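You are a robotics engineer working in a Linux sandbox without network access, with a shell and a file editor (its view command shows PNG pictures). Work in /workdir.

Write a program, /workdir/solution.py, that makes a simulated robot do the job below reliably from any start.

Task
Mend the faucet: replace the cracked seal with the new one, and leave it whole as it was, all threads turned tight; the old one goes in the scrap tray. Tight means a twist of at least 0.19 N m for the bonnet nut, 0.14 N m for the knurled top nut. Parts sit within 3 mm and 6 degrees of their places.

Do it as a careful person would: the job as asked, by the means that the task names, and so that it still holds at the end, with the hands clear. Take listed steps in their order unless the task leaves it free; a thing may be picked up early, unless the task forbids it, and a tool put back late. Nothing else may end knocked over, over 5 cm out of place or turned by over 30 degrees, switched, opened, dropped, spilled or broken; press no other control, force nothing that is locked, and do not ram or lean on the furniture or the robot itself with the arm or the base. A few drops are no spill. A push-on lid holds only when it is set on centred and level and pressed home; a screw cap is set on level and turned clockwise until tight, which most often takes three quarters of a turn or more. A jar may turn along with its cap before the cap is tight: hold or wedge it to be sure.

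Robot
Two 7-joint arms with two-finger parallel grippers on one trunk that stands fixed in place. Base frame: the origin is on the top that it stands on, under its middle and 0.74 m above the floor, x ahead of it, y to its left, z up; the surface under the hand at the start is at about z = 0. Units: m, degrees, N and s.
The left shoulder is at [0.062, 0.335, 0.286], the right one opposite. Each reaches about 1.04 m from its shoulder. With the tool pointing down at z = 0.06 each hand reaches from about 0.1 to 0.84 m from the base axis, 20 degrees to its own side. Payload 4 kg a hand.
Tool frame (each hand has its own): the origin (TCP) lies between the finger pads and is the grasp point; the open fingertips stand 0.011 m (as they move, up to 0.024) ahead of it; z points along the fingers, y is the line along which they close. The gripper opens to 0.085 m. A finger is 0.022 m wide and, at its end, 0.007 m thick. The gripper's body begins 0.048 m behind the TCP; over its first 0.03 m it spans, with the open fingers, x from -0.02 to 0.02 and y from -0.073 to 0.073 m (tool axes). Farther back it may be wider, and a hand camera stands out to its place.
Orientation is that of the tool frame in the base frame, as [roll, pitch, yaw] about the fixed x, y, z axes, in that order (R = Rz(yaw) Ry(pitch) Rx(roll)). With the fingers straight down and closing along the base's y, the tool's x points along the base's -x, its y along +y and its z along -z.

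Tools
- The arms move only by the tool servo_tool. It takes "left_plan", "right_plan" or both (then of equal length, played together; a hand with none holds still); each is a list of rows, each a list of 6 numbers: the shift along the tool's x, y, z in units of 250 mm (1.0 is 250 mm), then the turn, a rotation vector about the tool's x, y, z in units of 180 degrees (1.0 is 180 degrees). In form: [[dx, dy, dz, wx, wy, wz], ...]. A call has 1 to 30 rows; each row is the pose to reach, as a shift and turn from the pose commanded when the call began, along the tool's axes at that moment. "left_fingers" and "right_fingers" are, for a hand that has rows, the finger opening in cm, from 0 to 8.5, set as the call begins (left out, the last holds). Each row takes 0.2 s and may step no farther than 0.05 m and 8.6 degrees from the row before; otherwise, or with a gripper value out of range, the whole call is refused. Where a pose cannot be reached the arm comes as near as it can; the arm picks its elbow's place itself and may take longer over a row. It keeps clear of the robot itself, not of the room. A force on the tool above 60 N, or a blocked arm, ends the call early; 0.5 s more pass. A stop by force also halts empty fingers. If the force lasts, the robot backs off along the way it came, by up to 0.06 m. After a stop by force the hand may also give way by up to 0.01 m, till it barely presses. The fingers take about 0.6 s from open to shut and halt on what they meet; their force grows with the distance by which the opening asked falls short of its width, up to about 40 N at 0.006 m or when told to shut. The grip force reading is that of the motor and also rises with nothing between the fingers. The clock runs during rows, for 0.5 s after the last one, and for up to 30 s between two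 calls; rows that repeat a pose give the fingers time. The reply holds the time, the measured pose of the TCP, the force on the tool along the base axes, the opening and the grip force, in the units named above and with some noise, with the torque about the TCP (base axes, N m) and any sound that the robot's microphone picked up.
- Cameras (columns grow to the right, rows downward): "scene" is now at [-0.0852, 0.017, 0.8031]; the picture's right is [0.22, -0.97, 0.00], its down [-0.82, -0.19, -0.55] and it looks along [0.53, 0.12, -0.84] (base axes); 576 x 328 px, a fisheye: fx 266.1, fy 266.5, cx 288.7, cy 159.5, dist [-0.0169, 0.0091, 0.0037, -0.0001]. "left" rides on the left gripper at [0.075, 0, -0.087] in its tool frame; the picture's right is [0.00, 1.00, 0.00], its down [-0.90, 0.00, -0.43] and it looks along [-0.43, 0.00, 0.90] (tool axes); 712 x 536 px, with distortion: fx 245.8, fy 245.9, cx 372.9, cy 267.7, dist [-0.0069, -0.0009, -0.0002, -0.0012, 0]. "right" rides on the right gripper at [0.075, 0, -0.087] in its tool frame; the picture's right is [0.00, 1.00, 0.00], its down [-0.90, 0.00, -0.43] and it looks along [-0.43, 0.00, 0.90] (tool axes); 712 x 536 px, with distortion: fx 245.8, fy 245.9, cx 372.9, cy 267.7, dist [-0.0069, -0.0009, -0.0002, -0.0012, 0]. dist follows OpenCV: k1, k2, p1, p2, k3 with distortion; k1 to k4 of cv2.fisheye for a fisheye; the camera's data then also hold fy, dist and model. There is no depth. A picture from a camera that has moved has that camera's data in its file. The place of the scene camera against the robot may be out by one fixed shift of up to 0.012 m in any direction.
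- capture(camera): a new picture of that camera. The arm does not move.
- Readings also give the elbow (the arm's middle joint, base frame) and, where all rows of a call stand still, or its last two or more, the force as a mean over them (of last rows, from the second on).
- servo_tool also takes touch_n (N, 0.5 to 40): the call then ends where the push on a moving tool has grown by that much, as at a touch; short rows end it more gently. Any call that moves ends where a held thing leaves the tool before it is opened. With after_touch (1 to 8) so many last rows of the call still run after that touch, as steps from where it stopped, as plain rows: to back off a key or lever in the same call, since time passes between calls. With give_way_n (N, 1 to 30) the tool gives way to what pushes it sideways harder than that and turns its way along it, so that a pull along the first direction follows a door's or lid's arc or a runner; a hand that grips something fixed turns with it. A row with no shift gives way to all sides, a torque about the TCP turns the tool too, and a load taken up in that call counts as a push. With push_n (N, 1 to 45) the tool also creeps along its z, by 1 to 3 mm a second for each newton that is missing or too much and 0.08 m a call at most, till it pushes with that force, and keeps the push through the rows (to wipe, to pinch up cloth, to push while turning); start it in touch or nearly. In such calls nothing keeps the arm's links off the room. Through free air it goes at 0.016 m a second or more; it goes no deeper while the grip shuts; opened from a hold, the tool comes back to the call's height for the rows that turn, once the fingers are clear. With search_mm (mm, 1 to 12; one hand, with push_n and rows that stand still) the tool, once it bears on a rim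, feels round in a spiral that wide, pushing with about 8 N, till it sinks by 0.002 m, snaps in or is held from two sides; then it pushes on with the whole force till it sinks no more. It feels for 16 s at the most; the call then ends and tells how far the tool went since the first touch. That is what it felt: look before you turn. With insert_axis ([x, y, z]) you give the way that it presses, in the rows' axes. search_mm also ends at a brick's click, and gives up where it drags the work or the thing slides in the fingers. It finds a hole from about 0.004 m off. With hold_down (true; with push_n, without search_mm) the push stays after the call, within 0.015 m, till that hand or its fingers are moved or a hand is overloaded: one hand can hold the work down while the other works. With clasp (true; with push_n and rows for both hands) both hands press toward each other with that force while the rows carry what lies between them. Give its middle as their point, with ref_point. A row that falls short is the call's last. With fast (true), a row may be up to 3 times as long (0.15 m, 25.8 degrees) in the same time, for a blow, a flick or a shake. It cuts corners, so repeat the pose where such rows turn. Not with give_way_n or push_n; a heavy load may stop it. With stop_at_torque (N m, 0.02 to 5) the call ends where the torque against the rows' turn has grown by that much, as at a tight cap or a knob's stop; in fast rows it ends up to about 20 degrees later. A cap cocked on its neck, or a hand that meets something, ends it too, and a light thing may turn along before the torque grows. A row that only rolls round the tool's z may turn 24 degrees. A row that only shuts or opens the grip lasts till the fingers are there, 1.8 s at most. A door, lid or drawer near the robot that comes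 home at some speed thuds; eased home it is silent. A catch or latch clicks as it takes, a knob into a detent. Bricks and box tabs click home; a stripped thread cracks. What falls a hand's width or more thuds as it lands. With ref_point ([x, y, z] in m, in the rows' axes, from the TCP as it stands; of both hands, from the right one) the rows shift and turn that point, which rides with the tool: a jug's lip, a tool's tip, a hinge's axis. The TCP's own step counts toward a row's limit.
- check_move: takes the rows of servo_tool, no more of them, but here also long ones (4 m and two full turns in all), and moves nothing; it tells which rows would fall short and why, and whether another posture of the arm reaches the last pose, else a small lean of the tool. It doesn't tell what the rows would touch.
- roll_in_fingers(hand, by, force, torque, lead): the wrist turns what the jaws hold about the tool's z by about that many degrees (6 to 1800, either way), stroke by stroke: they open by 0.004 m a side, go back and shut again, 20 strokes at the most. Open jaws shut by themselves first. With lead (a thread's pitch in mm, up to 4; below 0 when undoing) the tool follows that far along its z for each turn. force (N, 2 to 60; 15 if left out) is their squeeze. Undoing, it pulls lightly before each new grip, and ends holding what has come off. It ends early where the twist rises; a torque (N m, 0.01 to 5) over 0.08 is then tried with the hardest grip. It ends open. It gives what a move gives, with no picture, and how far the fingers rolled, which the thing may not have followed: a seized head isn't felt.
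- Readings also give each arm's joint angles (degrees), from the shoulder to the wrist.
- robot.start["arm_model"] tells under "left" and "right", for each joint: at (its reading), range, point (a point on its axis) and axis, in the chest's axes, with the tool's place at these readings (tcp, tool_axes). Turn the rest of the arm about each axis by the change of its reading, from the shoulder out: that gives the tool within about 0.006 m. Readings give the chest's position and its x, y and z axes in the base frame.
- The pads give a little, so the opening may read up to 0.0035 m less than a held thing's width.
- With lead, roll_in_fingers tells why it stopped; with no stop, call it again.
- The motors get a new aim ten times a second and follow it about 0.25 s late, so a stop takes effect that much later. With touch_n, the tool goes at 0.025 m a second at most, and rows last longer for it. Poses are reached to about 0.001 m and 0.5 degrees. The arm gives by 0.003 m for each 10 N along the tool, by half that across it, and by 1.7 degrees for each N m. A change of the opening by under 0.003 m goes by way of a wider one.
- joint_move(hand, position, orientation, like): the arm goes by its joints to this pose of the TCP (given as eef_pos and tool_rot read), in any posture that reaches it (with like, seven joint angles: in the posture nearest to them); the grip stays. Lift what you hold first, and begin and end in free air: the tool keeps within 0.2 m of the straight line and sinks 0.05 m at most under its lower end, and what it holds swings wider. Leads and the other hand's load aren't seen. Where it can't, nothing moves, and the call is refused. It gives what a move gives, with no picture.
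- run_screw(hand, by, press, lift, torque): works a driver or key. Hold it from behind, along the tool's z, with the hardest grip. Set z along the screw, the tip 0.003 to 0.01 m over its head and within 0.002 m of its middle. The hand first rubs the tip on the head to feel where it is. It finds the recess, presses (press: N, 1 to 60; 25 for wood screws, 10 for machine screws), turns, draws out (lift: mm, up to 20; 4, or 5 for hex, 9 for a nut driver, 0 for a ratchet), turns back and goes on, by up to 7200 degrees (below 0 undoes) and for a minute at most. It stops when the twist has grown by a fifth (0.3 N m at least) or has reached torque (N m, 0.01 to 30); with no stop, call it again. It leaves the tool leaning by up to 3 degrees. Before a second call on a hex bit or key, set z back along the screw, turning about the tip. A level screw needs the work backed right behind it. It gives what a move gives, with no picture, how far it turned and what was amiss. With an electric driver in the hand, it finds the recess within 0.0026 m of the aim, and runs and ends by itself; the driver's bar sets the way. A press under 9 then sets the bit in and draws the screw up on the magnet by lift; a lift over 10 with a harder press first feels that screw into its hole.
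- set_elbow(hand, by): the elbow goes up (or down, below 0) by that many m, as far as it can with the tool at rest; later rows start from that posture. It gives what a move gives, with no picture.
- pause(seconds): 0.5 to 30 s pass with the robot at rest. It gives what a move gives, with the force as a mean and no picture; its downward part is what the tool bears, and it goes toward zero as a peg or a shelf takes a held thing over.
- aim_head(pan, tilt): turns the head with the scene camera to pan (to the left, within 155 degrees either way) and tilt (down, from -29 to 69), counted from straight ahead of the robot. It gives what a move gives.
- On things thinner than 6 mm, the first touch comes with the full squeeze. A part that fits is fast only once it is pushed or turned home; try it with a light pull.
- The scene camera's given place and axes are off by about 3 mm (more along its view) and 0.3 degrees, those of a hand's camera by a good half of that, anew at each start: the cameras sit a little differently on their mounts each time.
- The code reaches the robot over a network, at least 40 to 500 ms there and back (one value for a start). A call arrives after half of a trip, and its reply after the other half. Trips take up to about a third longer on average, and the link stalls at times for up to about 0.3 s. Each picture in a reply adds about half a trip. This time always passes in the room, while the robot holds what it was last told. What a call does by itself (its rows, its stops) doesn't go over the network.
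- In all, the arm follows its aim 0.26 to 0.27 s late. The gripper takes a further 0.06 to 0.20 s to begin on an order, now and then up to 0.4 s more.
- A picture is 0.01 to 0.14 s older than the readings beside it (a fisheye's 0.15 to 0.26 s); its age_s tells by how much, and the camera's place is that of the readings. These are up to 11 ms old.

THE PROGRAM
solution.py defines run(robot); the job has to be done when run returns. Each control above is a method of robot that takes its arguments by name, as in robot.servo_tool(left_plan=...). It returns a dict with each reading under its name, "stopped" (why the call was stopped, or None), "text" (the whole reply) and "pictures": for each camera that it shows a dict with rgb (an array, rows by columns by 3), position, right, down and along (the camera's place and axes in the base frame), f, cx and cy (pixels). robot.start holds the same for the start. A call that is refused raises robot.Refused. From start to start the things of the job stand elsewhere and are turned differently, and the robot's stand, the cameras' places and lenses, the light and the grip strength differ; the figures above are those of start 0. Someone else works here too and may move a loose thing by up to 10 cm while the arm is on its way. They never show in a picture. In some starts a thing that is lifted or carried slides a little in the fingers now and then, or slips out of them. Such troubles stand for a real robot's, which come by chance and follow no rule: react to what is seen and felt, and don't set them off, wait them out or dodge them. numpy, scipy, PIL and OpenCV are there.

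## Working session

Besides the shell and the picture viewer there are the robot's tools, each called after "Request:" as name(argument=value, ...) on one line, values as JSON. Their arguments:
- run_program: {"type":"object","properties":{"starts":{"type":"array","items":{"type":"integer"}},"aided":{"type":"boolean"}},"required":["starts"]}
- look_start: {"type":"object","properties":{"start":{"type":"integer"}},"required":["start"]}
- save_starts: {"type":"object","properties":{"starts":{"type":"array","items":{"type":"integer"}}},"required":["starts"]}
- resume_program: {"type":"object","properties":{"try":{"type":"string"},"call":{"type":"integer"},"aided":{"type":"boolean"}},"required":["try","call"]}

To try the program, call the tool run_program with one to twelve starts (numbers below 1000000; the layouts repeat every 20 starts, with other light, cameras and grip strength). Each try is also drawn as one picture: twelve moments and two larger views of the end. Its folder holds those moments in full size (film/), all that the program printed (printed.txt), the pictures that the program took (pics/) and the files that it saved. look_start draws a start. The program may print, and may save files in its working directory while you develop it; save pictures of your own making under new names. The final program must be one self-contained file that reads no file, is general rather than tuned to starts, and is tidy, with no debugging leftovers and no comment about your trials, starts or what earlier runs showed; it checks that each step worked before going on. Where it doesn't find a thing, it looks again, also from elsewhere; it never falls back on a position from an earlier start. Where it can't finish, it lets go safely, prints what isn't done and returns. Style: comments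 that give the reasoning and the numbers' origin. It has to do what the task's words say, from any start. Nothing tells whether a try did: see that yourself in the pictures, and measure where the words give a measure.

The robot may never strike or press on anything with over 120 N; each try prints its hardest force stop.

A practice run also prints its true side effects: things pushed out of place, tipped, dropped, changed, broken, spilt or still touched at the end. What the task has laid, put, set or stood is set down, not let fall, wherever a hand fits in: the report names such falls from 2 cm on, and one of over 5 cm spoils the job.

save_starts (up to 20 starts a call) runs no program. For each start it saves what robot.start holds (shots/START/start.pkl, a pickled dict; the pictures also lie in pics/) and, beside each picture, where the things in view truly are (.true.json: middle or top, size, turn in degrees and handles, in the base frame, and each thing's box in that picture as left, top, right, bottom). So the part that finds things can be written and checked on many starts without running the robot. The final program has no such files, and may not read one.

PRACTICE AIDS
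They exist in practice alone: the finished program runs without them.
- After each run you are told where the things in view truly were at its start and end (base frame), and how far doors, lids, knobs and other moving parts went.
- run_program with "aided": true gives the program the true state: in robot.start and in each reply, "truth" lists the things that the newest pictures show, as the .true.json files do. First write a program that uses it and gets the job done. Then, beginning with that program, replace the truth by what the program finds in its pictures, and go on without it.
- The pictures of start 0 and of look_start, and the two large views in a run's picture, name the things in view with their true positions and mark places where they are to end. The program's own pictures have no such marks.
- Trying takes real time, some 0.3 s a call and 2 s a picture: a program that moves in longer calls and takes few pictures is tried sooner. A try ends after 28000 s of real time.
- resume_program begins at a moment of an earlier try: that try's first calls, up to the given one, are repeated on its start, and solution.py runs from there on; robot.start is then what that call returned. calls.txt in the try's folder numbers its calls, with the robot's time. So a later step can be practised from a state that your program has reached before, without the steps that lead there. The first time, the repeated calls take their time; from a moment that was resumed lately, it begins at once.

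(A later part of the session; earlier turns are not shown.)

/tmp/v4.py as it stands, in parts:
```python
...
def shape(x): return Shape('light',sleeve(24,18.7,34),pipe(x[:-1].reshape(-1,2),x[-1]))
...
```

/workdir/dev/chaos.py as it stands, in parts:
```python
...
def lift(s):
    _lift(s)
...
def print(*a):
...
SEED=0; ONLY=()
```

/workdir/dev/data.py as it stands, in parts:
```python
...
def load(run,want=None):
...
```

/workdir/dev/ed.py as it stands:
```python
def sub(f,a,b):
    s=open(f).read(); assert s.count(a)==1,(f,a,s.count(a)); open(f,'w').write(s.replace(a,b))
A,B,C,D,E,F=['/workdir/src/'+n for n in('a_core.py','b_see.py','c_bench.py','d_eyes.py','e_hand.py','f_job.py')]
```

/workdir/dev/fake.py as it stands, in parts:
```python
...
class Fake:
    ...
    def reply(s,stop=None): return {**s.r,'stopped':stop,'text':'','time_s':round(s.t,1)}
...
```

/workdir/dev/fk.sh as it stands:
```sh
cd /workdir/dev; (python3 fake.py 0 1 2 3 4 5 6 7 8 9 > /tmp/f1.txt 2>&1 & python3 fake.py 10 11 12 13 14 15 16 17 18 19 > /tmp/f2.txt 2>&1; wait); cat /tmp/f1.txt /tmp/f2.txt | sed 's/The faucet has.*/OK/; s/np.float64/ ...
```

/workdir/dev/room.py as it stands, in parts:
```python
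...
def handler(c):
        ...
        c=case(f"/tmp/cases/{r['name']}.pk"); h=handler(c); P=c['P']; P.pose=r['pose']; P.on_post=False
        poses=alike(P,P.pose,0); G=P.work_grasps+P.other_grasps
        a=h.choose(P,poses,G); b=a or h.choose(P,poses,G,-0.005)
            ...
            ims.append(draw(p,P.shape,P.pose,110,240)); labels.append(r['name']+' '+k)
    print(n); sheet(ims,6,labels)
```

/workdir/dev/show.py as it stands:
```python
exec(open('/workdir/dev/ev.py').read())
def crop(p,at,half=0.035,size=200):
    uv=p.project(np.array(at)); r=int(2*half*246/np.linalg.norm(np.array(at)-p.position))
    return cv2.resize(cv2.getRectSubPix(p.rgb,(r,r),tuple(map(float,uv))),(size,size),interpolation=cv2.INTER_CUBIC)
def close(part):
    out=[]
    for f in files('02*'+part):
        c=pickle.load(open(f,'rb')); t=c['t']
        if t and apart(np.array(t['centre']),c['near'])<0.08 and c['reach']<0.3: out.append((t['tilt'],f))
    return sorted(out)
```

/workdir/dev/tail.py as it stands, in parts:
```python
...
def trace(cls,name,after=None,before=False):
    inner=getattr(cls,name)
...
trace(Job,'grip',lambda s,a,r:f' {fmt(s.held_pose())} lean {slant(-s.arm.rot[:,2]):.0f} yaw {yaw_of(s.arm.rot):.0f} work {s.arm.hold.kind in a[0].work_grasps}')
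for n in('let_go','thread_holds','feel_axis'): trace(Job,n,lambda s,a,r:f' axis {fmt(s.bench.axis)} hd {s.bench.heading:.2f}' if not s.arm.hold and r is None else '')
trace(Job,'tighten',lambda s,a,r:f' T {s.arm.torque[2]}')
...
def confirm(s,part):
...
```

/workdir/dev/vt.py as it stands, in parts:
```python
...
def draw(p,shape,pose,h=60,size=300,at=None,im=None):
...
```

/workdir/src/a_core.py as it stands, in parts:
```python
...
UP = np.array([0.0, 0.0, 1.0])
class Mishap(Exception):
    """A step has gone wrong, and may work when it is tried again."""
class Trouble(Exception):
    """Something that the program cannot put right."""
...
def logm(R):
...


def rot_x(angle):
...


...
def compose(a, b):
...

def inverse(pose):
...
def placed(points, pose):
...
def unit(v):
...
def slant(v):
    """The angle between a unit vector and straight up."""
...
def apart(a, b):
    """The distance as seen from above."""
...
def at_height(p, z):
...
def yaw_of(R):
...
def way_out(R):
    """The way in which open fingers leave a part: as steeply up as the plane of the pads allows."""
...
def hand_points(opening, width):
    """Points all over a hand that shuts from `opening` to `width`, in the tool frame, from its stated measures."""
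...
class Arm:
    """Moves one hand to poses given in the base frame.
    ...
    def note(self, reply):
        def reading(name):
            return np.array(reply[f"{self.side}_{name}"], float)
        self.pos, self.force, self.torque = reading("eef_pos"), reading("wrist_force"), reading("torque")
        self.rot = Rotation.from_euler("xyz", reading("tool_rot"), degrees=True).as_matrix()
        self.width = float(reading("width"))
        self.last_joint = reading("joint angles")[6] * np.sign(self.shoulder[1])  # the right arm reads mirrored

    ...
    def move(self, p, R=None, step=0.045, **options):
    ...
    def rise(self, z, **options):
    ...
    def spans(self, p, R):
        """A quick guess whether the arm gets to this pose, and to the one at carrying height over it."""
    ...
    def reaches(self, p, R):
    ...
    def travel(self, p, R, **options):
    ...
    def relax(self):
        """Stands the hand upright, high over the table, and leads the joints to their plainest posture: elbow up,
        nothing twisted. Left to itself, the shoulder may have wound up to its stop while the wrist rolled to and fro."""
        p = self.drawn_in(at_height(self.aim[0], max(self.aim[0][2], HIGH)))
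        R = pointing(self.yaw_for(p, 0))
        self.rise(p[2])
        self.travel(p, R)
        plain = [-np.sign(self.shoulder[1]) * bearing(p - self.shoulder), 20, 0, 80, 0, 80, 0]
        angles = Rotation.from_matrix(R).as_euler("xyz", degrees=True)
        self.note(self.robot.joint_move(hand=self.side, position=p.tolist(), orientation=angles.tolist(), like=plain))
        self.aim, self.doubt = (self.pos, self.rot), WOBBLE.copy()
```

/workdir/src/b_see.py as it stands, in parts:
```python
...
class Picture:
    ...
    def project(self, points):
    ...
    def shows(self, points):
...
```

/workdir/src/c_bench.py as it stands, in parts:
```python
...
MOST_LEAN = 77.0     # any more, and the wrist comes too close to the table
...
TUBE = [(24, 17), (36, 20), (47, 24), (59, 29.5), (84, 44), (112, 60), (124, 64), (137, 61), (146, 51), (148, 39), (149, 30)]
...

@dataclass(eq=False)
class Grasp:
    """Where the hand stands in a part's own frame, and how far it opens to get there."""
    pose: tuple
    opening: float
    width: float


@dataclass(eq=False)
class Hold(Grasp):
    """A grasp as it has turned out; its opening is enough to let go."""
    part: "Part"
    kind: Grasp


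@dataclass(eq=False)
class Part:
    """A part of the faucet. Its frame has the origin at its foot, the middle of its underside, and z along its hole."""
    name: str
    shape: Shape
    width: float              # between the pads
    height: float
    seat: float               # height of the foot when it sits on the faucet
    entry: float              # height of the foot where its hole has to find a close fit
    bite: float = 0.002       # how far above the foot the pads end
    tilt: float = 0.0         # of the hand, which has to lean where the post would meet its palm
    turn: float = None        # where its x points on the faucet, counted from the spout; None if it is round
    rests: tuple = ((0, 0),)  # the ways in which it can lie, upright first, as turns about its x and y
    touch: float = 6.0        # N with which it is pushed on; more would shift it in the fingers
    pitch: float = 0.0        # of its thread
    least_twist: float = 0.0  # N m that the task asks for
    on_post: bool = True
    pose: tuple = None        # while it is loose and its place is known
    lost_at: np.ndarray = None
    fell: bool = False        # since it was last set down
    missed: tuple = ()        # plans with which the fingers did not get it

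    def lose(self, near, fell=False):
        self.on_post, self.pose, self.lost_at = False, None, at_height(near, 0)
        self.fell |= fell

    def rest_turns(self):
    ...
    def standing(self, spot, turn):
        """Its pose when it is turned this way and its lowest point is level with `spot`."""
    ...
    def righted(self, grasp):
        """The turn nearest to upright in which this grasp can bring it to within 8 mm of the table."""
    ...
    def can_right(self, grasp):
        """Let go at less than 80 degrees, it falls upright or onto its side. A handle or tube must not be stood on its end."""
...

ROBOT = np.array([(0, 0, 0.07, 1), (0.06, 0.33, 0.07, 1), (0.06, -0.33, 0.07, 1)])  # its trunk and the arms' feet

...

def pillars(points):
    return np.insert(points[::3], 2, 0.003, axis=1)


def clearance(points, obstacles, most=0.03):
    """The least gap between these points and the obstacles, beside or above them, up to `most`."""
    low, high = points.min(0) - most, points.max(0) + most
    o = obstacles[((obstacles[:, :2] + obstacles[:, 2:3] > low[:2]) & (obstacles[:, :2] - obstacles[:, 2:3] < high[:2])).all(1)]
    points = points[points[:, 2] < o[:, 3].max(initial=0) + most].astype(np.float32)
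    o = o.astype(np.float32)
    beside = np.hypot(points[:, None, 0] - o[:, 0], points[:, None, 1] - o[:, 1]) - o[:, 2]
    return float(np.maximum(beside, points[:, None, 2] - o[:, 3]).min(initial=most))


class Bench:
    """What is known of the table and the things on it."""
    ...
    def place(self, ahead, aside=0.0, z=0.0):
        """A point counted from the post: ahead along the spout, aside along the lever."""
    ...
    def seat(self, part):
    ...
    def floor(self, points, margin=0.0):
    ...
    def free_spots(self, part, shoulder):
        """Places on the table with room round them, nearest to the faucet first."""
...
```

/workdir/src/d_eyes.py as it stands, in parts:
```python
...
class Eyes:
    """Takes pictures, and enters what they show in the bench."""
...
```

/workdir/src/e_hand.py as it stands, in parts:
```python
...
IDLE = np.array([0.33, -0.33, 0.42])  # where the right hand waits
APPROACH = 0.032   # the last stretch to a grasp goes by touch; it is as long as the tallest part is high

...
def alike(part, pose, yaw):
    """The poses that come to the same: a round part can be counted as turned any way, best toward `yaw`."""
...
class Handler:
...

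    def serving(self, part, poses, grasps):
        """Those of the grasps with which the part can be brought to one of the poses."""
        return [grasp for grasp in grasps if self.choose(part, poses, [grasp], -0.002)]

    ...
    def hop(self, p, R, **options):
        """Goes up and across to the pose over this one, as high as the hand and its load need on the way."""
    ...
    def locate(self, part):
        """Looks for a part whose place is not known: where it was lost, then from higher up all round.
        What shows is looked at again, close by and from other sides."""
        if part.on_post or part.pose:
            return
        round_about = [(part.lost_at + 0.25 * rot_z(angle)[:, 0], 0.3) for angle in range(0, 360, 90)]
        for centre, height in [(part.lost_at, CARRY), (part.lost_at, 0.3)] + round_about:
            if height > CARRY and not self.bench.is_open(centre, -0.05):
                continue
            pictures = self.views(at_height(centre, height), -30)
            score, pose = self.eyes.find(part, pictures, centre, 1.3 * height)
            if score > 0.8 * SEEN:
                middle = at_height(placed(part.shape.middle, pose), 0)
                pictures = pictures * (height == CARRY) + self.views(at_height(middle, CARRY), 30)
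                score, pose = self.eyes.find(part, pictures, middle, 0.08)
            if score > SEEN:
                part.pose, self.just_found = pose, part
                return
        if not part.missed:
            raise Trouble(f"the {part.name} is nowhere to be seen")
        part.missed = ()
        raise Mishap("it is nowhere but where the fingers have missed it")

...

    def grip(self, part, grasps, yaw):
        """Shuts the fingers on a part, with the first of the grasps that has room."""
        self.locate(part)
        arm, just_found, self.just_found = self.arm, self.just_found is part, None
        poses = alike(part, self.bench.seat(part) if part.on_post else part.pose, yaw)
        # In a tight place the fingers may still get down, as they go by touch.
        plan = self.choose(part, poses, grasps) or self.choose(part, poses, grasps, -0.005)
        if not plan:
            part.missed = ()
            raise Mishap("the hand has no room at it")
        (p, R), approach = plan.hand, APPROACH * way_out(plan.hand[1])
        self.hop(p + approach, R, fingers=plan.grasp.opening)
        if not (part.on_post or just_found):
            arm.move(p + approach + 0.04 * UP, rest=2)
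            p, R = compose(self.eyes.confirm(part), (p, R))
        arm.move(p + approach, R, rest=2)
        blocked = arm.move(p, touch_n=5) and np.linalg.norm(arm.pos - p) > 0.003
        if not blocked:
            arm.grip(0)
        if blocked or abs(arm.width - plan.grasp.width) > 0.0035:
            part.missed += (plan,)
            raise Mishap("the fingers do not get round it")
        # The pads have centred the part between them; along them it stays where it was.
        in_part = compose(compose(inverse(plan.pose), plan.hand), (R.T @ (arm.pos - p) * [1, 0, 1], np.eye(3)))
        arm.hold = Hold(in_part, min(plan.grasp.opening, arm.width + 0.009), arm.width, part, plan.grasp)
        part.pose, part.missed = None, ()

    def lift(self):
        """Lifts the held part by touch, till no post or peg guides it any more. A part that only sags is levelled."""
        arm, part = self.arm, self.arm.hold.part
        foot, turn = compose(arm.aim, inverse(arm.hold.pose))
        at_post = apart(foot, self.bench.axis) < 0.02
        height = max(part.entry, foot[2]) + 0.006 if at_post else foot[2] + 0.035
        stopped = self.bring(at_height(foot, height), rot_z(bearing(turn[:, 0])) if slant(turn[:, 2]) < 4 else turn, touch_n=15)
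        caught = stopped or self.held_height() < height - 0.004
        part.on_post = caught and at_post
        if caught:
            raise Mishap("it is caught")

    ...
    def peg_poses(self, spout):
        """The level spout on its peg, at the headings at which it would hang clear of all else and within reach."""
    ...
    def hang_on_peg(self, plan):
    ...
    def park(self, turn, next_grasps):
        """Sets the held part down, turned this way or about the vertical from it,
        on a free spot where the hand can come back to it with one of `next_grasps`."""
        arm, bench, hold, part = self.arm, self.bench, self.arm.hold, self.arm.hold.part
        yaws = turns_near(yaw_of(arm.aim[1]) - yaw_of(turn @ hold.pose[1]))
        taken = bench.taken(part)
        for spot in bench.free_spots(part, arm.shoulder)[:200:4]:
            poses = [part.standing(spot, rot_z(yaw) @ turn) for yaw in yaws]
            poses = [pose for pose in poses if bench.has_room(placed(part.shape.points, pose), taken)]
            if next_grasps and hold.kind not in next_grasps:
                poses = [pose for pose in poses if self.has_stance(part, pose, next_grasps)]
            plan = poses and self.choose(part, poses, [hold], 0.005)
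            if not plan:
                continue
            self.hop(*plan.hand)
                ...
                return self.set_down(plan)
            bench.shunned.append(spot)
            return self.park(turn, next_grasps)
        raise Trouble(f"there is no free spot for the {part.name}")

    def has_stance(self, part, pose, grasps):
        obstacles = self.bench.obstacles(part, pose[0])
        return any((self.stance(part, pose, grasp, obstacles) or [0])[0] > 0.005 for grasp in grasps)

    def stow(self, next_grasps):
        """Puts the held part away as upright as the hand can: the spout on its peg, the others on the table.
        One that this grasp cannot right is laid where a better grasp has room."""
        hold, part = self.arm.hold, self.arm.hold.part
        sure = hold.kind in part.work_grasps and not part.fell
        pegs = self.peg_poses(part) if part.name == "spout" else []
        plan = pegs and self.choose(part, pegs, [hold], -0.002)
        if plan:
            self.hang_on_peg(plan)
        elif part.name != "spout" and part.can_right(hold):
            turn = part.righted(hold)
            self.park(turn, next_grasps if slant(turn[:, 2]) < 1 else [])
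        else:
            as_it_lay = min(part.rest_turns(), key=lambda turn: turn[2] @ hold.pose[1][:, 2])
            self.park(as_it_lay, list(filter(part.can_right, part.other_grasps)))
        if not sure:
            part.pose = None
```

View /workdir/pics/m.png

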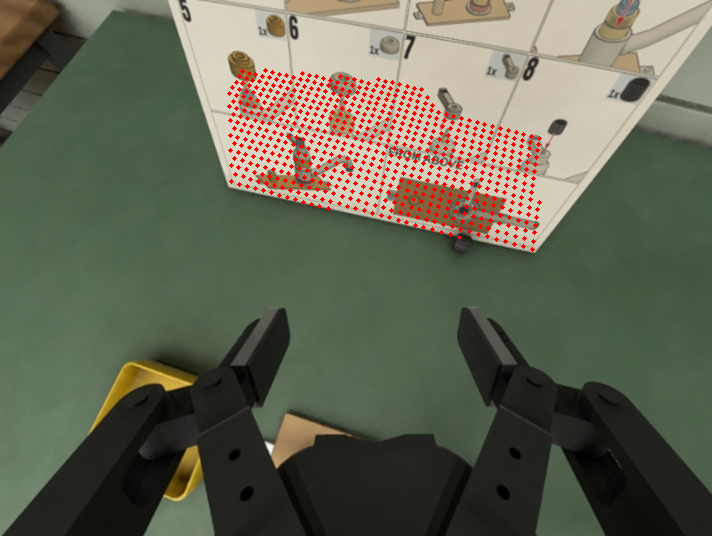

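```bash
cd /workdir; cat > /tmp/e4.py <<'E'
exec(open('/workdir/dev/ed.py').read())
sub(A,'''        self.width = float(reading("width"))
''','''        self.width, self.time = float(reading("width")), reply["time_s"]
''')
sub(A,'''        self.rise(p[2])
        self.travel(p, R)
        plain''','''        for move, *goal in ((self.rise, p[2]), (self.travel, p, R)):
            with suppress(Mishap):  # a leaning or wound-up arm goes as far as it can
                move(*goal)
        plain''')
sub(C,'''def pillars(points):
    return np.insert(points[::3], 2, 0.003, axis=1)


def clearance(points, obstacles, most=0.03):
    """The least gap between these points and the obstacles, beside or above them, up to `most`."""''','''def pillars(points):
    return np.insert(points[::3], 2, PILLAR, axis=1)


def clearance(points, obstacles, most=0.03, under=False):
    """The least gap between these points and the obstacles, up to `most`: beside them, above them or, if allowed, under a part."""''')
sub(C,'''    return float(np.maximum(beside, points[:, None, 2] - o[:, 3]).min(initial=most))''',
'''    above = points[:, None, 2] - o[:, 3]
    if under:
        above = np.where(np.isclose(o[:, 2], PILLAR), abs(above) - PILLAR, above)
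    return float(np.maximum(beside, above).min(initial=most))''')
sub(C,'''ROBOT = np.array(''','''PILLAR = 0.003  # radius of those that stand for the points of a part
ROBOT = np.array(''')
s=open(E).read(); a=s.index('@dataclass\nclass Plan'); b=s.index('    def serving(')
s=s[:a]+'''@dataclass
class Plan:
    """A part's pose, the hand's pose for a grasp on it, from where the hand comes, and its gap to the obstacles."""
    pose: tuple
    grasp: Grasp
    hand: tuple
    approach: np.ndarray
    gap: float


class Handler:
    """Finds, picks up, carries and sets down the parts."""

    def __init__(self, robot):
        self.arm, self.bench = Arm(robot, "left"), Bench()
        self.eyes = Eyes(robot, self.arm, self.bench)
        self.just_found = None

    # ------------------------------------------------------------ planning

    def stance(self, part, pose, grasp, obstacles, under=False):
        """The plan for this grasp, with the hand drawn back as far as the floor needs; None if that fails.
        An open hand may give up 40 % of the part's height; a held part may be let go 14 mm above its place.
        With `under` the leaning hand comes from the side, to get under the spout's tube."""
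        p, R = compose(pose, grasp.pose)
        if not 30 * under <= slant(-R[:, 2]) <= MOST_LEAN or not self.arm.spans(p, R):
            return None
        if any(apart(p, plan.hand[0]) < 0.015 and np.linalg.norm(logm(R.T @ plan.hand[1])) < 20 for plan in part.missed):
            return None
        out, leeway = (UP, 0.014) if grasp is self.arm.hold else (way_out(R), min(0.01, 0.4 * part.height))
        points = placed(hand_points(grasp.opening, grasp.width), (p, R))
        back = max(0, (self.bench.floor(points, 0.002) + 0.0015 - points[:, 2]).max()) / out[2]
        if back > leeway or under and abs(R[2, 1]) > 0.2:
            return None
        approach = 0.01 * UP - 0.06 * unit(at_height(R[:, 2], 0)) if under else APPROACH * out
        way = np.vstack([points + out * back + approach * t for t in ((0, 0.25, 0.5, 0.75) if under else [0])])
        gap = min(clearance(way, obstacles, 0.012, under), clearance(points + approach, obstacles, 0.012))
        return Plan(pose, grasp, (p + out * back, R), approach, gap - back / 2)

    def choose(self, part, poses, grasps, least_gap=ROOMY, under=False):
        """A plan with the first of the grasps that has room and reach at one of the poses, or None.
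        Room counts first, then level pads, then the poses' order."""
        obstacles = self.bench.obstacles(part, poses[0][0])
        for grasp in grasps:
            plans = filter(None, (self.stance(part, pose, grasp, obstacles, under) for pose in poses))
            for plan in sorted(plans, key=lambda plan: (-round(plan.gap, 3), round(abs(plan.hand[1][2, 1]), 1)))[:4]:
                if plan.gap >= least_gap and self.arm.reaches(*plan.hand):
                    return plan
        return None

    def has_stance(self, part, pose, grasps):
        obstacles = self.bench.obstacles(part, pose[0])
        return any(plan.gap > 0.005 for plan in filter(None, (self.stance(part, pose, grasp, obstacles) for grasp in grasps)))

'''+s[b:]
a=s.index('    def has_stance(self, part, pose, grasps):\n        obstacles = self.bench.obstacles(part, pose[0])\n        return any((self'); b=s.index('    def stow(')
s=s[:a]+s[b:]
a=s.index('    def grip(self, part'); b=s.index('    def lift(self)')
s=s[:a]+'''    def plan_grip(self, part, grasps, yaw):
        """In a tight place the fingers may still get down, as they go by touch; the leaflet's place is known only to 12 mm."""
        poses = alike(part, self.bench.seat(part) if part.on_post else part.pose, yaw)
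        for least_gap, under in ((ROOMY, False), (ROOMY, not part.on_post), (-0.001, False), (-0.005, False), (-0.014, False)):
            if plan := self.choose(part, poses, grasps, least_gap, under):
                return plan
        part.missed = ()
        raise Mishap("the hand has no room at it")

    def grip(self, part, grasps, yaw):
        """Shuts the fingers on a part, with the first of the grasps that has room."""
        self.locate(part)
        arm, just_found, self.just_found = self.arm, self.just_found is part, None
        plan = self.plan_grip(part, grasps, yaw)
        (p, R), approach, care = plan.hand, plan.approach, {} if plan.gap >= ROOMY else {"touch_n": 5}
        self.hop(p + approach, R, fingers=plan.grasp.opening)
        if not (part.on_post or just_found):
            arm.move(p + approach + 0.04 * UP, rest=2, **care)
            p, R = compose(self.eyes.confirm(part), (p, R))
        blocked = arm.move(p + approach, R, rest=2, **care)
        start = arm.aim[0]
        blocked = blocked or arm.move(p, touch_n=5) and np.linalg.norm(arm.pos - p) > 0.003
        if not blocked:
            arm.grip(0)
        if blocked or abs(arm.width - plan.grasp.width) > 0.0035:
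            part.missed += (plan,)
            arm.grip(plan.grasp.opening)
            arm.move(start, touch_n=15)
            raise Mishap("the fingers do not get round it")
        # The pads have centred the part between them; along them it stays where it was.
        in_part = compose(compose(inverse(plan.pose), plan.hand), (R.T @ (arm.pos - p) * [1, 0, 1], np.eye(3)))
        arm.hold = Hold(in_part, min(plan.grasp.opening, arm.width + 0.009), arm.width, part, plan.grasp)
        part.pose, part.missed = None, ()
        if approach[2] < APPROACH / 2:
            arm.move(start, touch_n=15)

'''+s[b:]
a=s.index('    def stow(self, next_grasps):')
s=s[:a]+'''    def stow(self, next_grasps):
        """Puts the held part away as upright as the hand can: the spout on its peg if possible, else on the table.
        One that this grasp cannot right is laid where a better grasp has room."""
        hold, part = self.arm.hold, self.arm.hold.part
        usual, fell = hold.kind in part.work_grasps, part.fell
        pegs = self.peg_poses(part) if part.name == "spout" and usual else []
        if plan := pegs and self.choose(part, pegs, [hold], -0.002):
            self.hang_on_peg(plan)
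        elif part.can_right(hold):
            turn = part.righted(hold)
            self.park(turn, next_grasps if turn[2] @ part.rest_turns()[0][2] > np.cos(np.radians(15)) else [])
        else:
            as_it_lay = min(part.rest_turns(), key=lambda turn: turn[2] @ hold.pose[1][:, 2])
            self.park(as_it_lay, list(filter(part.can_right, part.other_grasps)))
        if fell or not usual:
            part.pose = None
'''
open(E,'w').write(s)
sub(E,'''APPROACH = 0.032 ''','''PATIENCE = 3000    # s; with nothing amiss the job takes 900
ROOMY = 0.002      # the least gap at which the hand is sure to pass
APPROACH = 0.032 ''')
sub(E,'''            return
        round_about''','''            return
        if self.arm.time > PATIENCE:
            raise Trouble("it has taken too long")
        round_about''')
sub(E,'bench.free_spots(part, arm.shoulder)[:200:4]','bench.free_spots(part, arm.shoulder)[:800:4]')
sub(E,'''            return self.park(turn, next_grasps)
        raise Trouble''','''            return self.park(turn, next_grasps)
        if next_grasps:
            return self.park(turn, [])
        raise Trouble''')
sub('/workdir/dev/chaos.py','SEED=0;','PATIENCE=1750; SEED=0;')
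sub('/workdir/dev/tail.py',"for n in('let_go'","trace(Job,'plan_grip',lambda s,a,r:f' gap {1000*r.gap:.1f} appr {1000*r.approach[2]:.0f}')\nfor n in('let_go'")
E
python3 /tmp/e4.py; python3 - <<'E'
s=open('/workdir/dev/room.py').read()
a=s.index("        poses=alike"); b=s.index("    print(n)")
s=s[:a]+'''        try: pl=h.plan_grip(P,P.work_grasps+P.other_grasps,0); k='under' if pl.approach[2]<0.015 else 'ok' if pl.gap>=ROOMY else f'tight{1000*pl.gap:.0f}'
        except Mishap: k='none'
        n.setdefault(P.name,{}).setdefault(k[:5],0); n[P.name][k[:5]]+=1
        if k!='ok':
            p=max(c['pics'],key=lambda p:p.shows(placed(P.shape.points,P.pose)).mean()); im=draw(p,P.shape,P.pose,110,240)
            if k!='none':
                c0=p.project(placed(P.shape.points,P.pose)).mean(0); hp=placed(hand_points(pl.grasp.opening,pl.grasp.width),pl.hand)
                for q in p.project(hp[hp[:,2]<0.06]): cv2.circle(im,tuple(((q-c0+110)*240/220).astype(int).tolist()),1,(255,255,0),-1)
            ims.append(im); labels.append(r['name']+' '+k)
'''+s[b:]
open('/workdir/dev/room.py','w').write(s)
E
time python3 dev/room.py /tmp/r1.pk /tmp/r2.pk
```

```text
{'spout': {'ok': 5}, 'glide ring': {'ok': 2, 'tight': 1}, 'new seal': {'ok': 2, 'tight': 1}, 'cracked seal': {'ok': 4, 'none': 1}, 'top nut': {'ok': 17, 'tight': 3, 'none': 1}, 'lever': {'ok': 31, 'tight': 6, 'none': 3}, 'dome': {'ok': 27, 'tight': 5, 'none': 1}, 'bonnet nut': {'ok': 31, 'tight': 3}}
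real	1m46.945s
user	1m45.878s
sys	0m0.861s
```

View /workdir/pics/m.png

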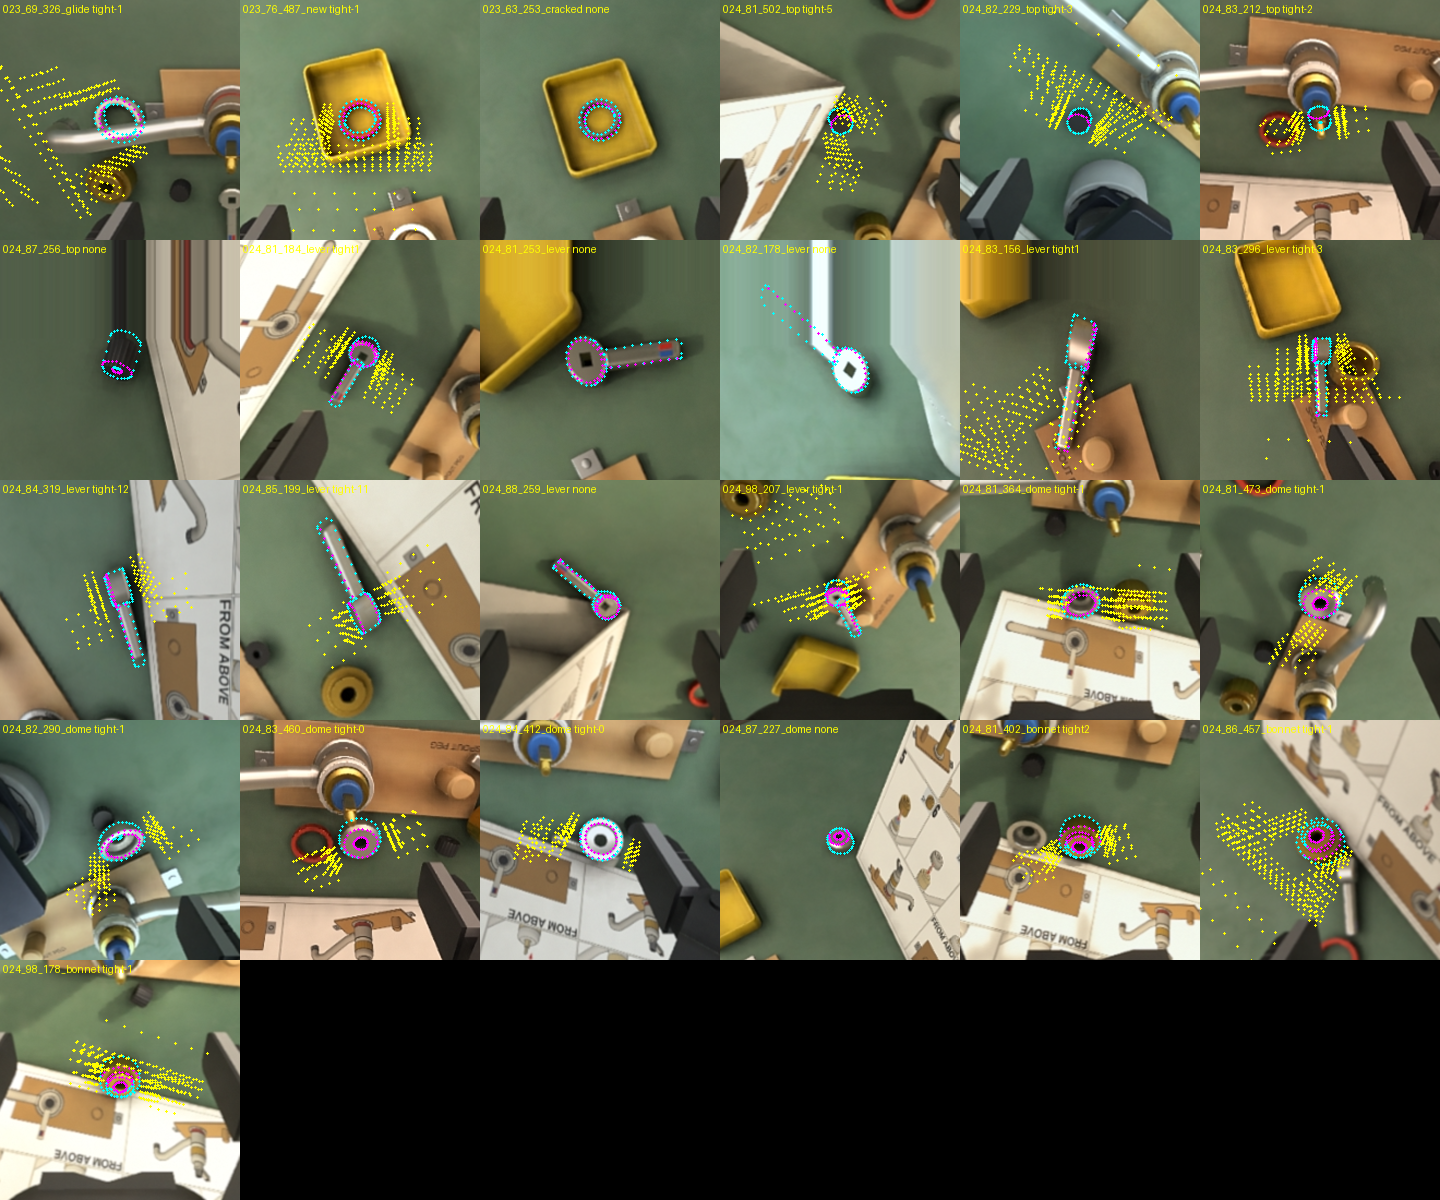

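```bash
cd /workdir; cp /tmp/f1.txt /tmp/f1_old.txt; cp /tmp/f2.txt /tmp/f2_old.txt; cat > /tmp/e5.py <<'E'
exec(open('/workdir/dev/ed.py').read())
sub(C,'''    return float(np.maximum(beside, above).min(initial=most))''','''    gaps = np.maximum(beside, above).min(1, initial=most)
    return float(gaps.min(initial=most) - 0.0003 * (gaps < 0).sum())  # thin pillars: only their number tells a graze from a hit''')
E
python3 /tmp/e5.py; cat > /tmp/v6.py <<'E'
exec(open('/workdir/dev/room.py').read().split("if __name__")[0])
d=load('025_start52',lambda d:d['call']==115)[0]; b=Bench()
for k,v in d['bench'].items(): setattr(b,k,v)
for k,(o,p,l) in d['parts'].items(): q=b.parts[k]; q.on_post,q.pose,q.lost_at=o,p,l
h=handler(dict(b=b,eyes=None))
for name in ('dome','top nut','bonnet nut','glide ring'):
    P=b.parts[name]; old=P.on_post,P.pose; P.on_post=False
    for turn in P.rest_turns()[[0,-1]][:len(P.rests)]:
        print(name,round(slant(turn[:,2])),end=': ')
        for x in (0.056,0.075,0.095,0.115,0.135,0.155):
          for y in (0.003,0.025):
            spot=b.place(x,y); spot[2]=b.floor(spot[None])[0]; P.pose=P.standing(spot,turn)
            try: pl=h.plan_grip(P,P.work_grasps+P.other_grasps,0); k=f'U{slant(-pl.hand[1][:,2]):.0f}' if pl.approach[2]<0.015 else 'ok' if pl.gap>=ROOMY else f't{1000*pl.gap:.0f}'
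            except Mishap: k='none'
            print(k,end=' ' if y<0.01 else ' | ')
        print()
    P.on_post,P.pose=old if name!='dome' else (False,None)
E
time python3 /tmp/v6.py
```

```text
dome 0: ok t-5 | t-1 t-12 | t1 t-2 | t1 U38 | ok U38 | ok ok | 
dome 180: ok t-4 | t-2 t-5 | t1 t-6 | t1 ok | ok ok | ok ok | 
top nut 0: ok U38 | t-1 U38 | t-1 U38 | ok U38 | ok U38 | ok ok | 
top nut 180: ok U45 | t-1 U45 | t0 U45 | ok ok | ok ok | ok ok | 
bonnet nut 0: ok t-4 | t-0 t-4 | ok t-5 | t1 U38 | ok ok | ok ok | 
bonnet nut 180: ok t-4 | t-1 U45 | ok t-5 | t1 ok | ok ok | ok ok | 
glide ring 0: ok U55 | t-2 t-12 | t1 t-13 | t2 U38 | ok U38 | ok ok | 
real	3m39.084s
user	3m22.655s
sys	0m10.451s
```

```bash
cd /workdir; cat > /tmp/v7.py <<'E'
exec(open('/tmp/v6.py').read().split("for name in")[0])
S=b.parts['spout']; path=np.array([np.interp(np.linspace(0,10,120),range(11),np.array(TUBE)[:,k]) for k in (0,1)]).T/1000
line=placed(np.insert(path,1,0,axis=1),b.seat(S))
P=b.parts['dome']; P.on_post=False
for x,y in ((0.075,0.003),(0.095,0.003),(0.115,0.003),(0.135,0.003),(0.075,0.025),(0.095,0.025),(0.115,0.025)):
    spot=b.place(x,y); spot[2]=b.floor(spot[None])[0]; P.pose=P.standing(spot,rot_x(180))
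    pl=h.plan_grip(P,P.work_grasps+P.other_grasps,0); hp=placed(hand_points(pl.grasp.opening,pl.grasp.width),pl.hand)
    dmin=min(np.linalg.norm((hp+UP*z)[:,None]-line,axis=2).min() for z in np.arange(0,0.1,0.004))-0.0093
    u=[h.stance(P,q,g,b.obstacles(P),True) for g in P.other_grasps for q in alike(P,P.pose,0)]; u=max([p for p in u if p],key=lambda p:p.gap)
    print(x,y,f'gap {1000*pl.gap:.1f} true {1000*dmin:.1f} yaw {yaw_of(pl.hand[1]):.0f} fingers {pl.hand[1][:,2].round(2)} | under {1000*u.gap:.1f} {u.hand[1][:,2].round(2)}')
E
python3 /tmp/v7.py
```

```text
0.075 0.003 gap -2.4 true 12.5 yaw -0 fingers [-0.42 -0.   -0.91] | under -3.2 [ 0.43  0.75 -0.5 ]
0.095 0.003 gap 1.1 true 1.9 yaw 30 fingers [-0.37 -0.21 -0.91] | under -0.3 [ 0.22  0.84 -0.5 ]
0.115 0.003 gap 1.2 true 3.6 yaw -150 fingers [ 0.75  0.43 -0.5 ] | under 1.2 [ 0.75  0.43 -0.5 ]
0.135 0.003 gap 4.8 true 6.1 yaw 45 fingers [ 0.5   0.5  -0.71] | under 9.3 [ 0.61  0.61 -0.5 ]
0.075 0.025 gap -5.4 true 0.1 yaw 90 fingers [ 0.    0.71 -0.71] | under 1.0 [-0.    0.71 -0.71]
0.095 0.025 gap -6.0 true 0.2 yaw 90 fingers [ 0.    0.71 -0.71] | under 0.6 [ 0.43  0.75 -0.5 ]
0.115 0.025 gap 2.0 true 4.7 yaw -90 fingers [-0.    0.87 -0.5 ] | under 7.2 [ 0.43  0.75 -0.5 ]
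```

```bash
cd /workdir; cat > /tmp/e6.py <<'E'
exec(open('/workdir/dev/ed.py').read())
sub(E,'''in ((ROOMY, False), (ROOMY, not part.on_post), (-0.001, False), (-0.005, False), (-0.014, False)):''','''in itertools.product((ROOMY, -0.001, -0.005, -0.02), [False] if part.on_post else [False, True]):''')
E
python3 /tmp/e6.py; bash dev/fk.sh > /dev/null; diff <(cat /tmp/f1_old.txt /tmp/f2_old.txt | grep -v -e '->') <(cat /tmp/f1.txt /tmp/f2.txt | grep -v -e '->') | cut -c1-260 | head -20; grep -c "The faucet" /tmp/f1.txt /tmp/f2.txt
for s in 40 41 44 45 47 48 50 51 53; do echo "$s: $(grep -E 'CHAOS drop|PRINT|< grip|< find' runs/025_start$s/log.txt | grep -v spout | sed -E 's/^c[0-9]+ t=[0-9.]+ //; s/ \|.*//; s/< grip ([a-z]+).*sl([0-9]+).*work False/G\2/; s/< grip.*/g/; s/< find.* = \(([0-9.]{3,4}).*sl([0-9]+).*tilt ([0-9]+)/f\1:\2\/\3/; s/< find.* = \(([0-9.]{3,4}).*/f\1/; s/CHAOS drop ([a-z]+).*/|\1/; s/PRINT .*no room.*/R/; s/PRINT .*get round.*/M/; s/PRINT .*slipped.*//; s/PRINT [^:]*: (.{12}).*/[\1]/' | tr '\n' ' ' | sed -E 's/(g +)+/g /g' | cut -c1-400)"; done
```

```text
1,20c1,20
< 0: top n [60, 90] 0; lever [0, 90] 0; dome [105, -105] 0; bonne [135, 75] 0; glide [90, 150] 38; crack [-271, 1] 38; <spout back 2.2 g0> The faucet has its new seal and is whole again; the cracked seal lies in the tray.
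< 1: top n [90, -90] 0; lever [150, -60] 0; dome [90, -165] 0; bonne [210, 30] 0; glide [225, -60] 38; crack [-270, 3] 38; <spout back 2.2 g0> The faucet has its new seal and is whole again; the cracked seal lies in the tray.
< 2: top n [-165, -90] 0; <lever back 0.0 g1> lever [-60, -195] 0; dome [-195, -150] 0; bonne [0, -240] 0; glide [-120, -255] 38; <spout back 0.0 g1> crack [-271, 1] 38; <spout back 3.3 g1> <lever back 0.0 g1> The faucet has its new seal and is whole again; th
< 3: top n [90, -90] 0; lever [150, -60] 0; dome [90, -165] 0; bonne [225, 0] 0; glide [165, -195] 38; crack [240, -90] 38; <crack back 0.0 g4> crack [-271, 2] 45; <spout back 7.2 g0> The faucet has its new seal and is whole again; the cracked seal lies in the
< 4: top n [90, -90] 0; lever [150, -90] 0; dome [90, -165] 0; bonne [225, -60] 0; glide [-45, -225] 38; crack [-271, 1] 38; <spout back 2.2 g0> The faucet has its new seal and is whole again; the cracked seal lies in the tray.
< 5: top n [90, -90] 0; lever [135, 60] 0; dome [90, -165] 0; bonne [210, 30] 0; glide [-60, -210] 38; crack [-271, 2] 38; <spout back 2.2 g0> The faucet has its new seal and is whole again; the cracked seal lies in the tray.
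< 6: top n [60, 90] 0; lever [90, -90] 0; dome [135, 75] 0; bonne [90, -165] 0; glide [90, 150] 38; crack [-272, 1] 38; <spout back 2.2 g0> The faucet has its new seal and is whole again; the cracked seal lies in the tray.
< 7: top n [90, -90] 0; lever [150, -60] 0; dome [90, -165] 0; bonne [225, -31] 0; glide [135, 75] 38; crack [-271, 2] 38; <spout back 2.2 g0> The faucet has its new seal and is whole again; the cracked seal lies in the tray.
< 8: top n [90, -90] 0; lever [150, -60] 0; dome [89, -165] 0; bonne [210, 29] 0; glide [-61, -210] 38; crack [-271, 1] 38; <spout back 2.2 g0> The faucet has its new seal and is whole again; the cracked seal lies in the tray.
< 9: top n [60, 90] 0; lever [0, 90] 0; dome [135, 75] 0; bonne [-75, 105] 0; glide [-165, -105] 38; crack [-272, 1] 38; <spout back 2.2 g0> The faucet has its new seal and is whole again; the cracked seal lies in the tray.
< 10: top n [90, -135] 0; lever [60, -195] 0; dome [225, 15] 0; bonne [-150, -195] 0; glide [-60, -210] 38; crack [-270, 3] 38; <spout back 2.2 g0> The faucet has its new seal and is whole again; the cracked seal lies in the tray.
< 11: top n [60, 90] 0; lever [0, 90] 0; dome [-75, 105] 0; bonne [105, -105] 0; glide [-165, -105] 38; crack [-271, 2] 38; <spout back 2.2 g0> The faucet has its new seal and is whole again; the cracked seal lies in the tray.
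< 12: top n [60, 90] 0; lever [90, -90] 0; dome [135, 75] 0; bonne [90, -165] 0; glide [165, -105] 38; crack [-271, 0] 38; <spout back 2.2 g0> The faucet has its new seal and is whole again; the cracked seal lies in the tray.
< 13: top n [90, -90] 0; lever [150, -60] 0; dome [90, -165] 0; bonne [225, -60] 0; glide [165, -195] 38; crack [15, -240] 38; <crack back 0.0 g4> crack [-271, 1] 45; <spout back 7.2 g0> The faucet has its new seal and is whole again; the cracked seal lies in 
< 14: top n [60, 90] 0; lever [0, 90] 0; dome [105, -105] 0; bonne [135, 74] 0; glide [180, -61] 38; crack [-272, 1] 38; <spout back 2.2 g0> The faucet has its new seal and is whole again; the cracked seal lies in the tray.
< 15: top n [120, 75] 0; lever [180, 45] 0; dome [75, -195] 0; bonne [210, -30] 0; glide [255, 45] 38; crack [255, -105] 38; <crack back 0.0 g4> crack [-272, 2] 45; <spout back 7.2 g0> The faucet has its new seal and is whole again; the cracked seal lies in th
< 16: top n [90, -90] 0; lever [90, -150] 0; dome [225, 0] 0; bonne [45, -225] 0; glide [135, 75] 38; crack [315, 14] 38; <crack back 0.0 g4> crack [-271, 3] 45; <spout back 2.2 g0> The faucet has its new seal and is whole again; the cracked seal lies in the t
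< 17: top n [-165, -90] 0; lever [-60, -195] 0; dome [210, 30] 0; bonne [-195, -165] 0; glide [45, -225] 38; crack [-271, 2] 38; <spout back 2.2 g0> The faucet has its new seal and is whole again; the cracked seal lies in the tray.
< 18: top n [90, -90] 0; lever [150, -60] 0; dome [90, -165] 0; bonne [-44, -225] 0; glide [166, -195] 38; crack [-272, 1] 38; <spout back 2.2 g0> The faucet has its new seal and is whole again; the cracked seal lies in the tray.
/tmp/f1.txt:10
/tmp/f2.txt:10
40: < find_board [500.0, 0.0, 0.0] 0.6 = ([541.5, 67.6, 0.0] [x0.7 sl0]) SC 0.93 < find_board [541.5, 67.6, 0.0] 0.15 = ([541.6, 58.0, 0.0] [x-179.9 sl0]) SC 0.83 < find_tray [499.8, 59.3, 0.0] 0.6 = True SC 0.99([771.8, 56.8, 0.0] [x-0.0 sl0]) g f1.08:0/0 g |top  f0.83:0/0 f0.82:0/0 g |cracked  f0.77:26/23 f0.76:25/23 g < find_tray [771.8, 56.8, 0.0] 0.2 = True SC 0.84([768.6, 60.0, 0.0] [x0.3 sl0]) 
41: < find_board [500.0, 0.0, 0.0] 0.6 = ([645.0, 104.5, 0.0] [x180.0 sl0]) SC 0.97 < find_board [645.0, 104.5, 0.0] 0.15 = ([639.9, 112.7, -0.0] [x-0.3 sl0]) SC 1.09 < find_tray [601.0, 110.9, 0.0] 0.6 = True SC 1.08([870.9, 109.5, 0.0] [x-179.5 sl0]) g f1.21:0/0 g |dome  f0.81:0/0 f0.83:0/0 g |bonnet  f0.89:0/0 f0.79:0/0 g f0.88:0/0 f0.88:0/0 g |glide  f0.91:154/153 f0.88:27/153 g f0.99 f0.99 g < fi
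44: < find_board [500.0, 0.0, 0.0] 0.6 = ([640.1, 103.7, 0.0] [x-179.6 sl0]) SC 0.98 < find_board [640.1, 103.7, 0.0] 0.15 = ([638.4, 107.7, 0.0] [x-0.1 sl0]) SC 1.05 < find_tray [599.4, 109.1, 0.0] 0.6 = True SC 1.02([869.5, 107.6, 0.0] [x-179.7 sl0]) g f1.06:0/0 g |top  f0.73:0/0 f0.70:0/0 g f0.76:0/0 f0.76:0/0 g < find_tray [869.5, 107.6, 0.0] 0.2 = True SC 1.21([870.8, 108.0, 0.0] [x-179.9 sl0]) g
45: < find_board [500.0, 0.0, 0.0] 0.6 = ([598.8, 113.2, 0.0] [x0.0 sl0]) SC 1.02 < find_board [598.8, 113.2, 0.0] 0.15 = ([593.0, 111.0, 0.0] [x-0.0 sl0]) SC 0.91 < find_tray [549.2, 111.0, 0.0] 0.6 = True SC 0.95([820.1, 111.0, 0.0] [x0.5 sl0]) g f0.83:0/0 g < find_tray [820.1, 111.0, 0.0] 0.2 = True SC 1.20([819.3, 108.9, 0.0] [x-179.8 sl0]) g |glide  f0.93:0/0 f0.93:0/0 g PRINT The faucet has its 
47: < find_board [500.0, 0.0, 0.0] 0.6 = ([645.9, 67.3, 0.0] [x0.7 sl0]) SC 1.02 < find_board [645.9, 67.3, 0.0] 0.15 = ([640.1, 60.9, 0.0] [x-0.1 sl0]) SC 0.93 < find_tray [600.1, 60.6, 0.0] 0.6 = True SC 1.05([870.4, 60.4, 0.0] [x0.6 sl0]) g f1.17:0/0 g |lever  f0.65:82/90 f0.60:99/90 G100 f0.88:180/178 f0.85:180/178 g < find_tray [870.4, 60.4, 0.0] 0.2 = True SC 1.19([871.5, 59.5, 0.0] [x0.2 sl0]) 
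48: < find_board [500.0, 0.0, 0.0] 0.6 = ([603.0, 49.8, -0.0] [x-179.8 sl0]) SC 0.98 < find_board [603.0, 49.8, -0.0] 0.15 = ([589.1, 58.1, 0.0] [x0.1 sl0]) SC 1.02 < find_tray [549.5, 58.4, 0.0] 0.6 = True SC 1.03([820.6, 56.4, 0.0] [x-0.3 sl0]) g f1.26:0/0 g |lever  f0.72:90/90 f0.68:90/90 G90 f0.60:90/90 f0.60:90/90 g |dome  f0.83:0/0 f0.82:0/0 g < find_tray [820.6, 56.4, 0.0] 0.2 = True SC 0.81([8
50: < find_board [500.0, 0.0, 0.0] 0.6 = ([540.7, 50.7, 0.0] [x-0.4 sl0]) SC 0.99 < find_board [540.7, 50.7, 0.0] 0.15 = ([540.6, 59.7, 0.0] [x-0.0 sl0]) SC 1.10 < find_tray [499.9, 59.0, 0.0] 0.6 = True SC 1.09([771.3, 57.6, 0.0] [x-179.6 sl0]) g f1.29:0/0 g |lever  f0.67:90/90 f0.66:90/90 g |glide  f0.88:23/24 f0.85:23/24 g f1.05:0/0 f1.05:0/0 g < find_tray [771.3, 57.6, 0.0] 0.2 = True SC 1.21([769
51: < find_board [500.0, 0.0, 0.0] 0.6 = ([487.0, 55.7, 0.0] [x-0.0 sl0]) SC 1.04 < find_board [487.0, 55.7, 0.0] 0.15 = ([491.5, 59.0, 0.0] [x179.7 sl0]) SC 1.13 < find_tray [449.3, 59.0, 0.0] 0.6 = True SC 1.08([720.3, 56.8, 0.0] [x0.6 sl0]) g f1.27:0/0 g < find_tray [720.3, 56.8, 0.0] 0.2 = True SC 1.20([720.8, 57.4, 0.0] [x-0.0 sl0]) g |glide  f0.96:0/180 f0.99:0/180 g M f0.82:0/0 f0.81:0/0 g PRIN
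53: < find_board [500.0, 0.0, 0.0] 0.6 = ([700.5, 62.7, 0.0] [x0.7 sl0]) SC 1.00 < find_board [700.5, 62.7, 0.0] 0.15 = ([691.2, 60.7, 0.0] [x-0.1 sl0]) SC 1.07 < find_tray [650.8, 60.9, 0.0] 0.6 = True SC 1.09([920.9, 59.5, 0.0] [x0.6 sl0]) g f1.17:0/0 g G0 |cracked  f0.89:0/0 f0.89:0/0 G0 < find_tray [920.9, 59.5, 0.0] 0.2 = True SC 0.73([919.5, 59.1, 0.0] [x-0.2 sl0]) g |new  f1.29:0/0 f1.28:0/0 g 
```

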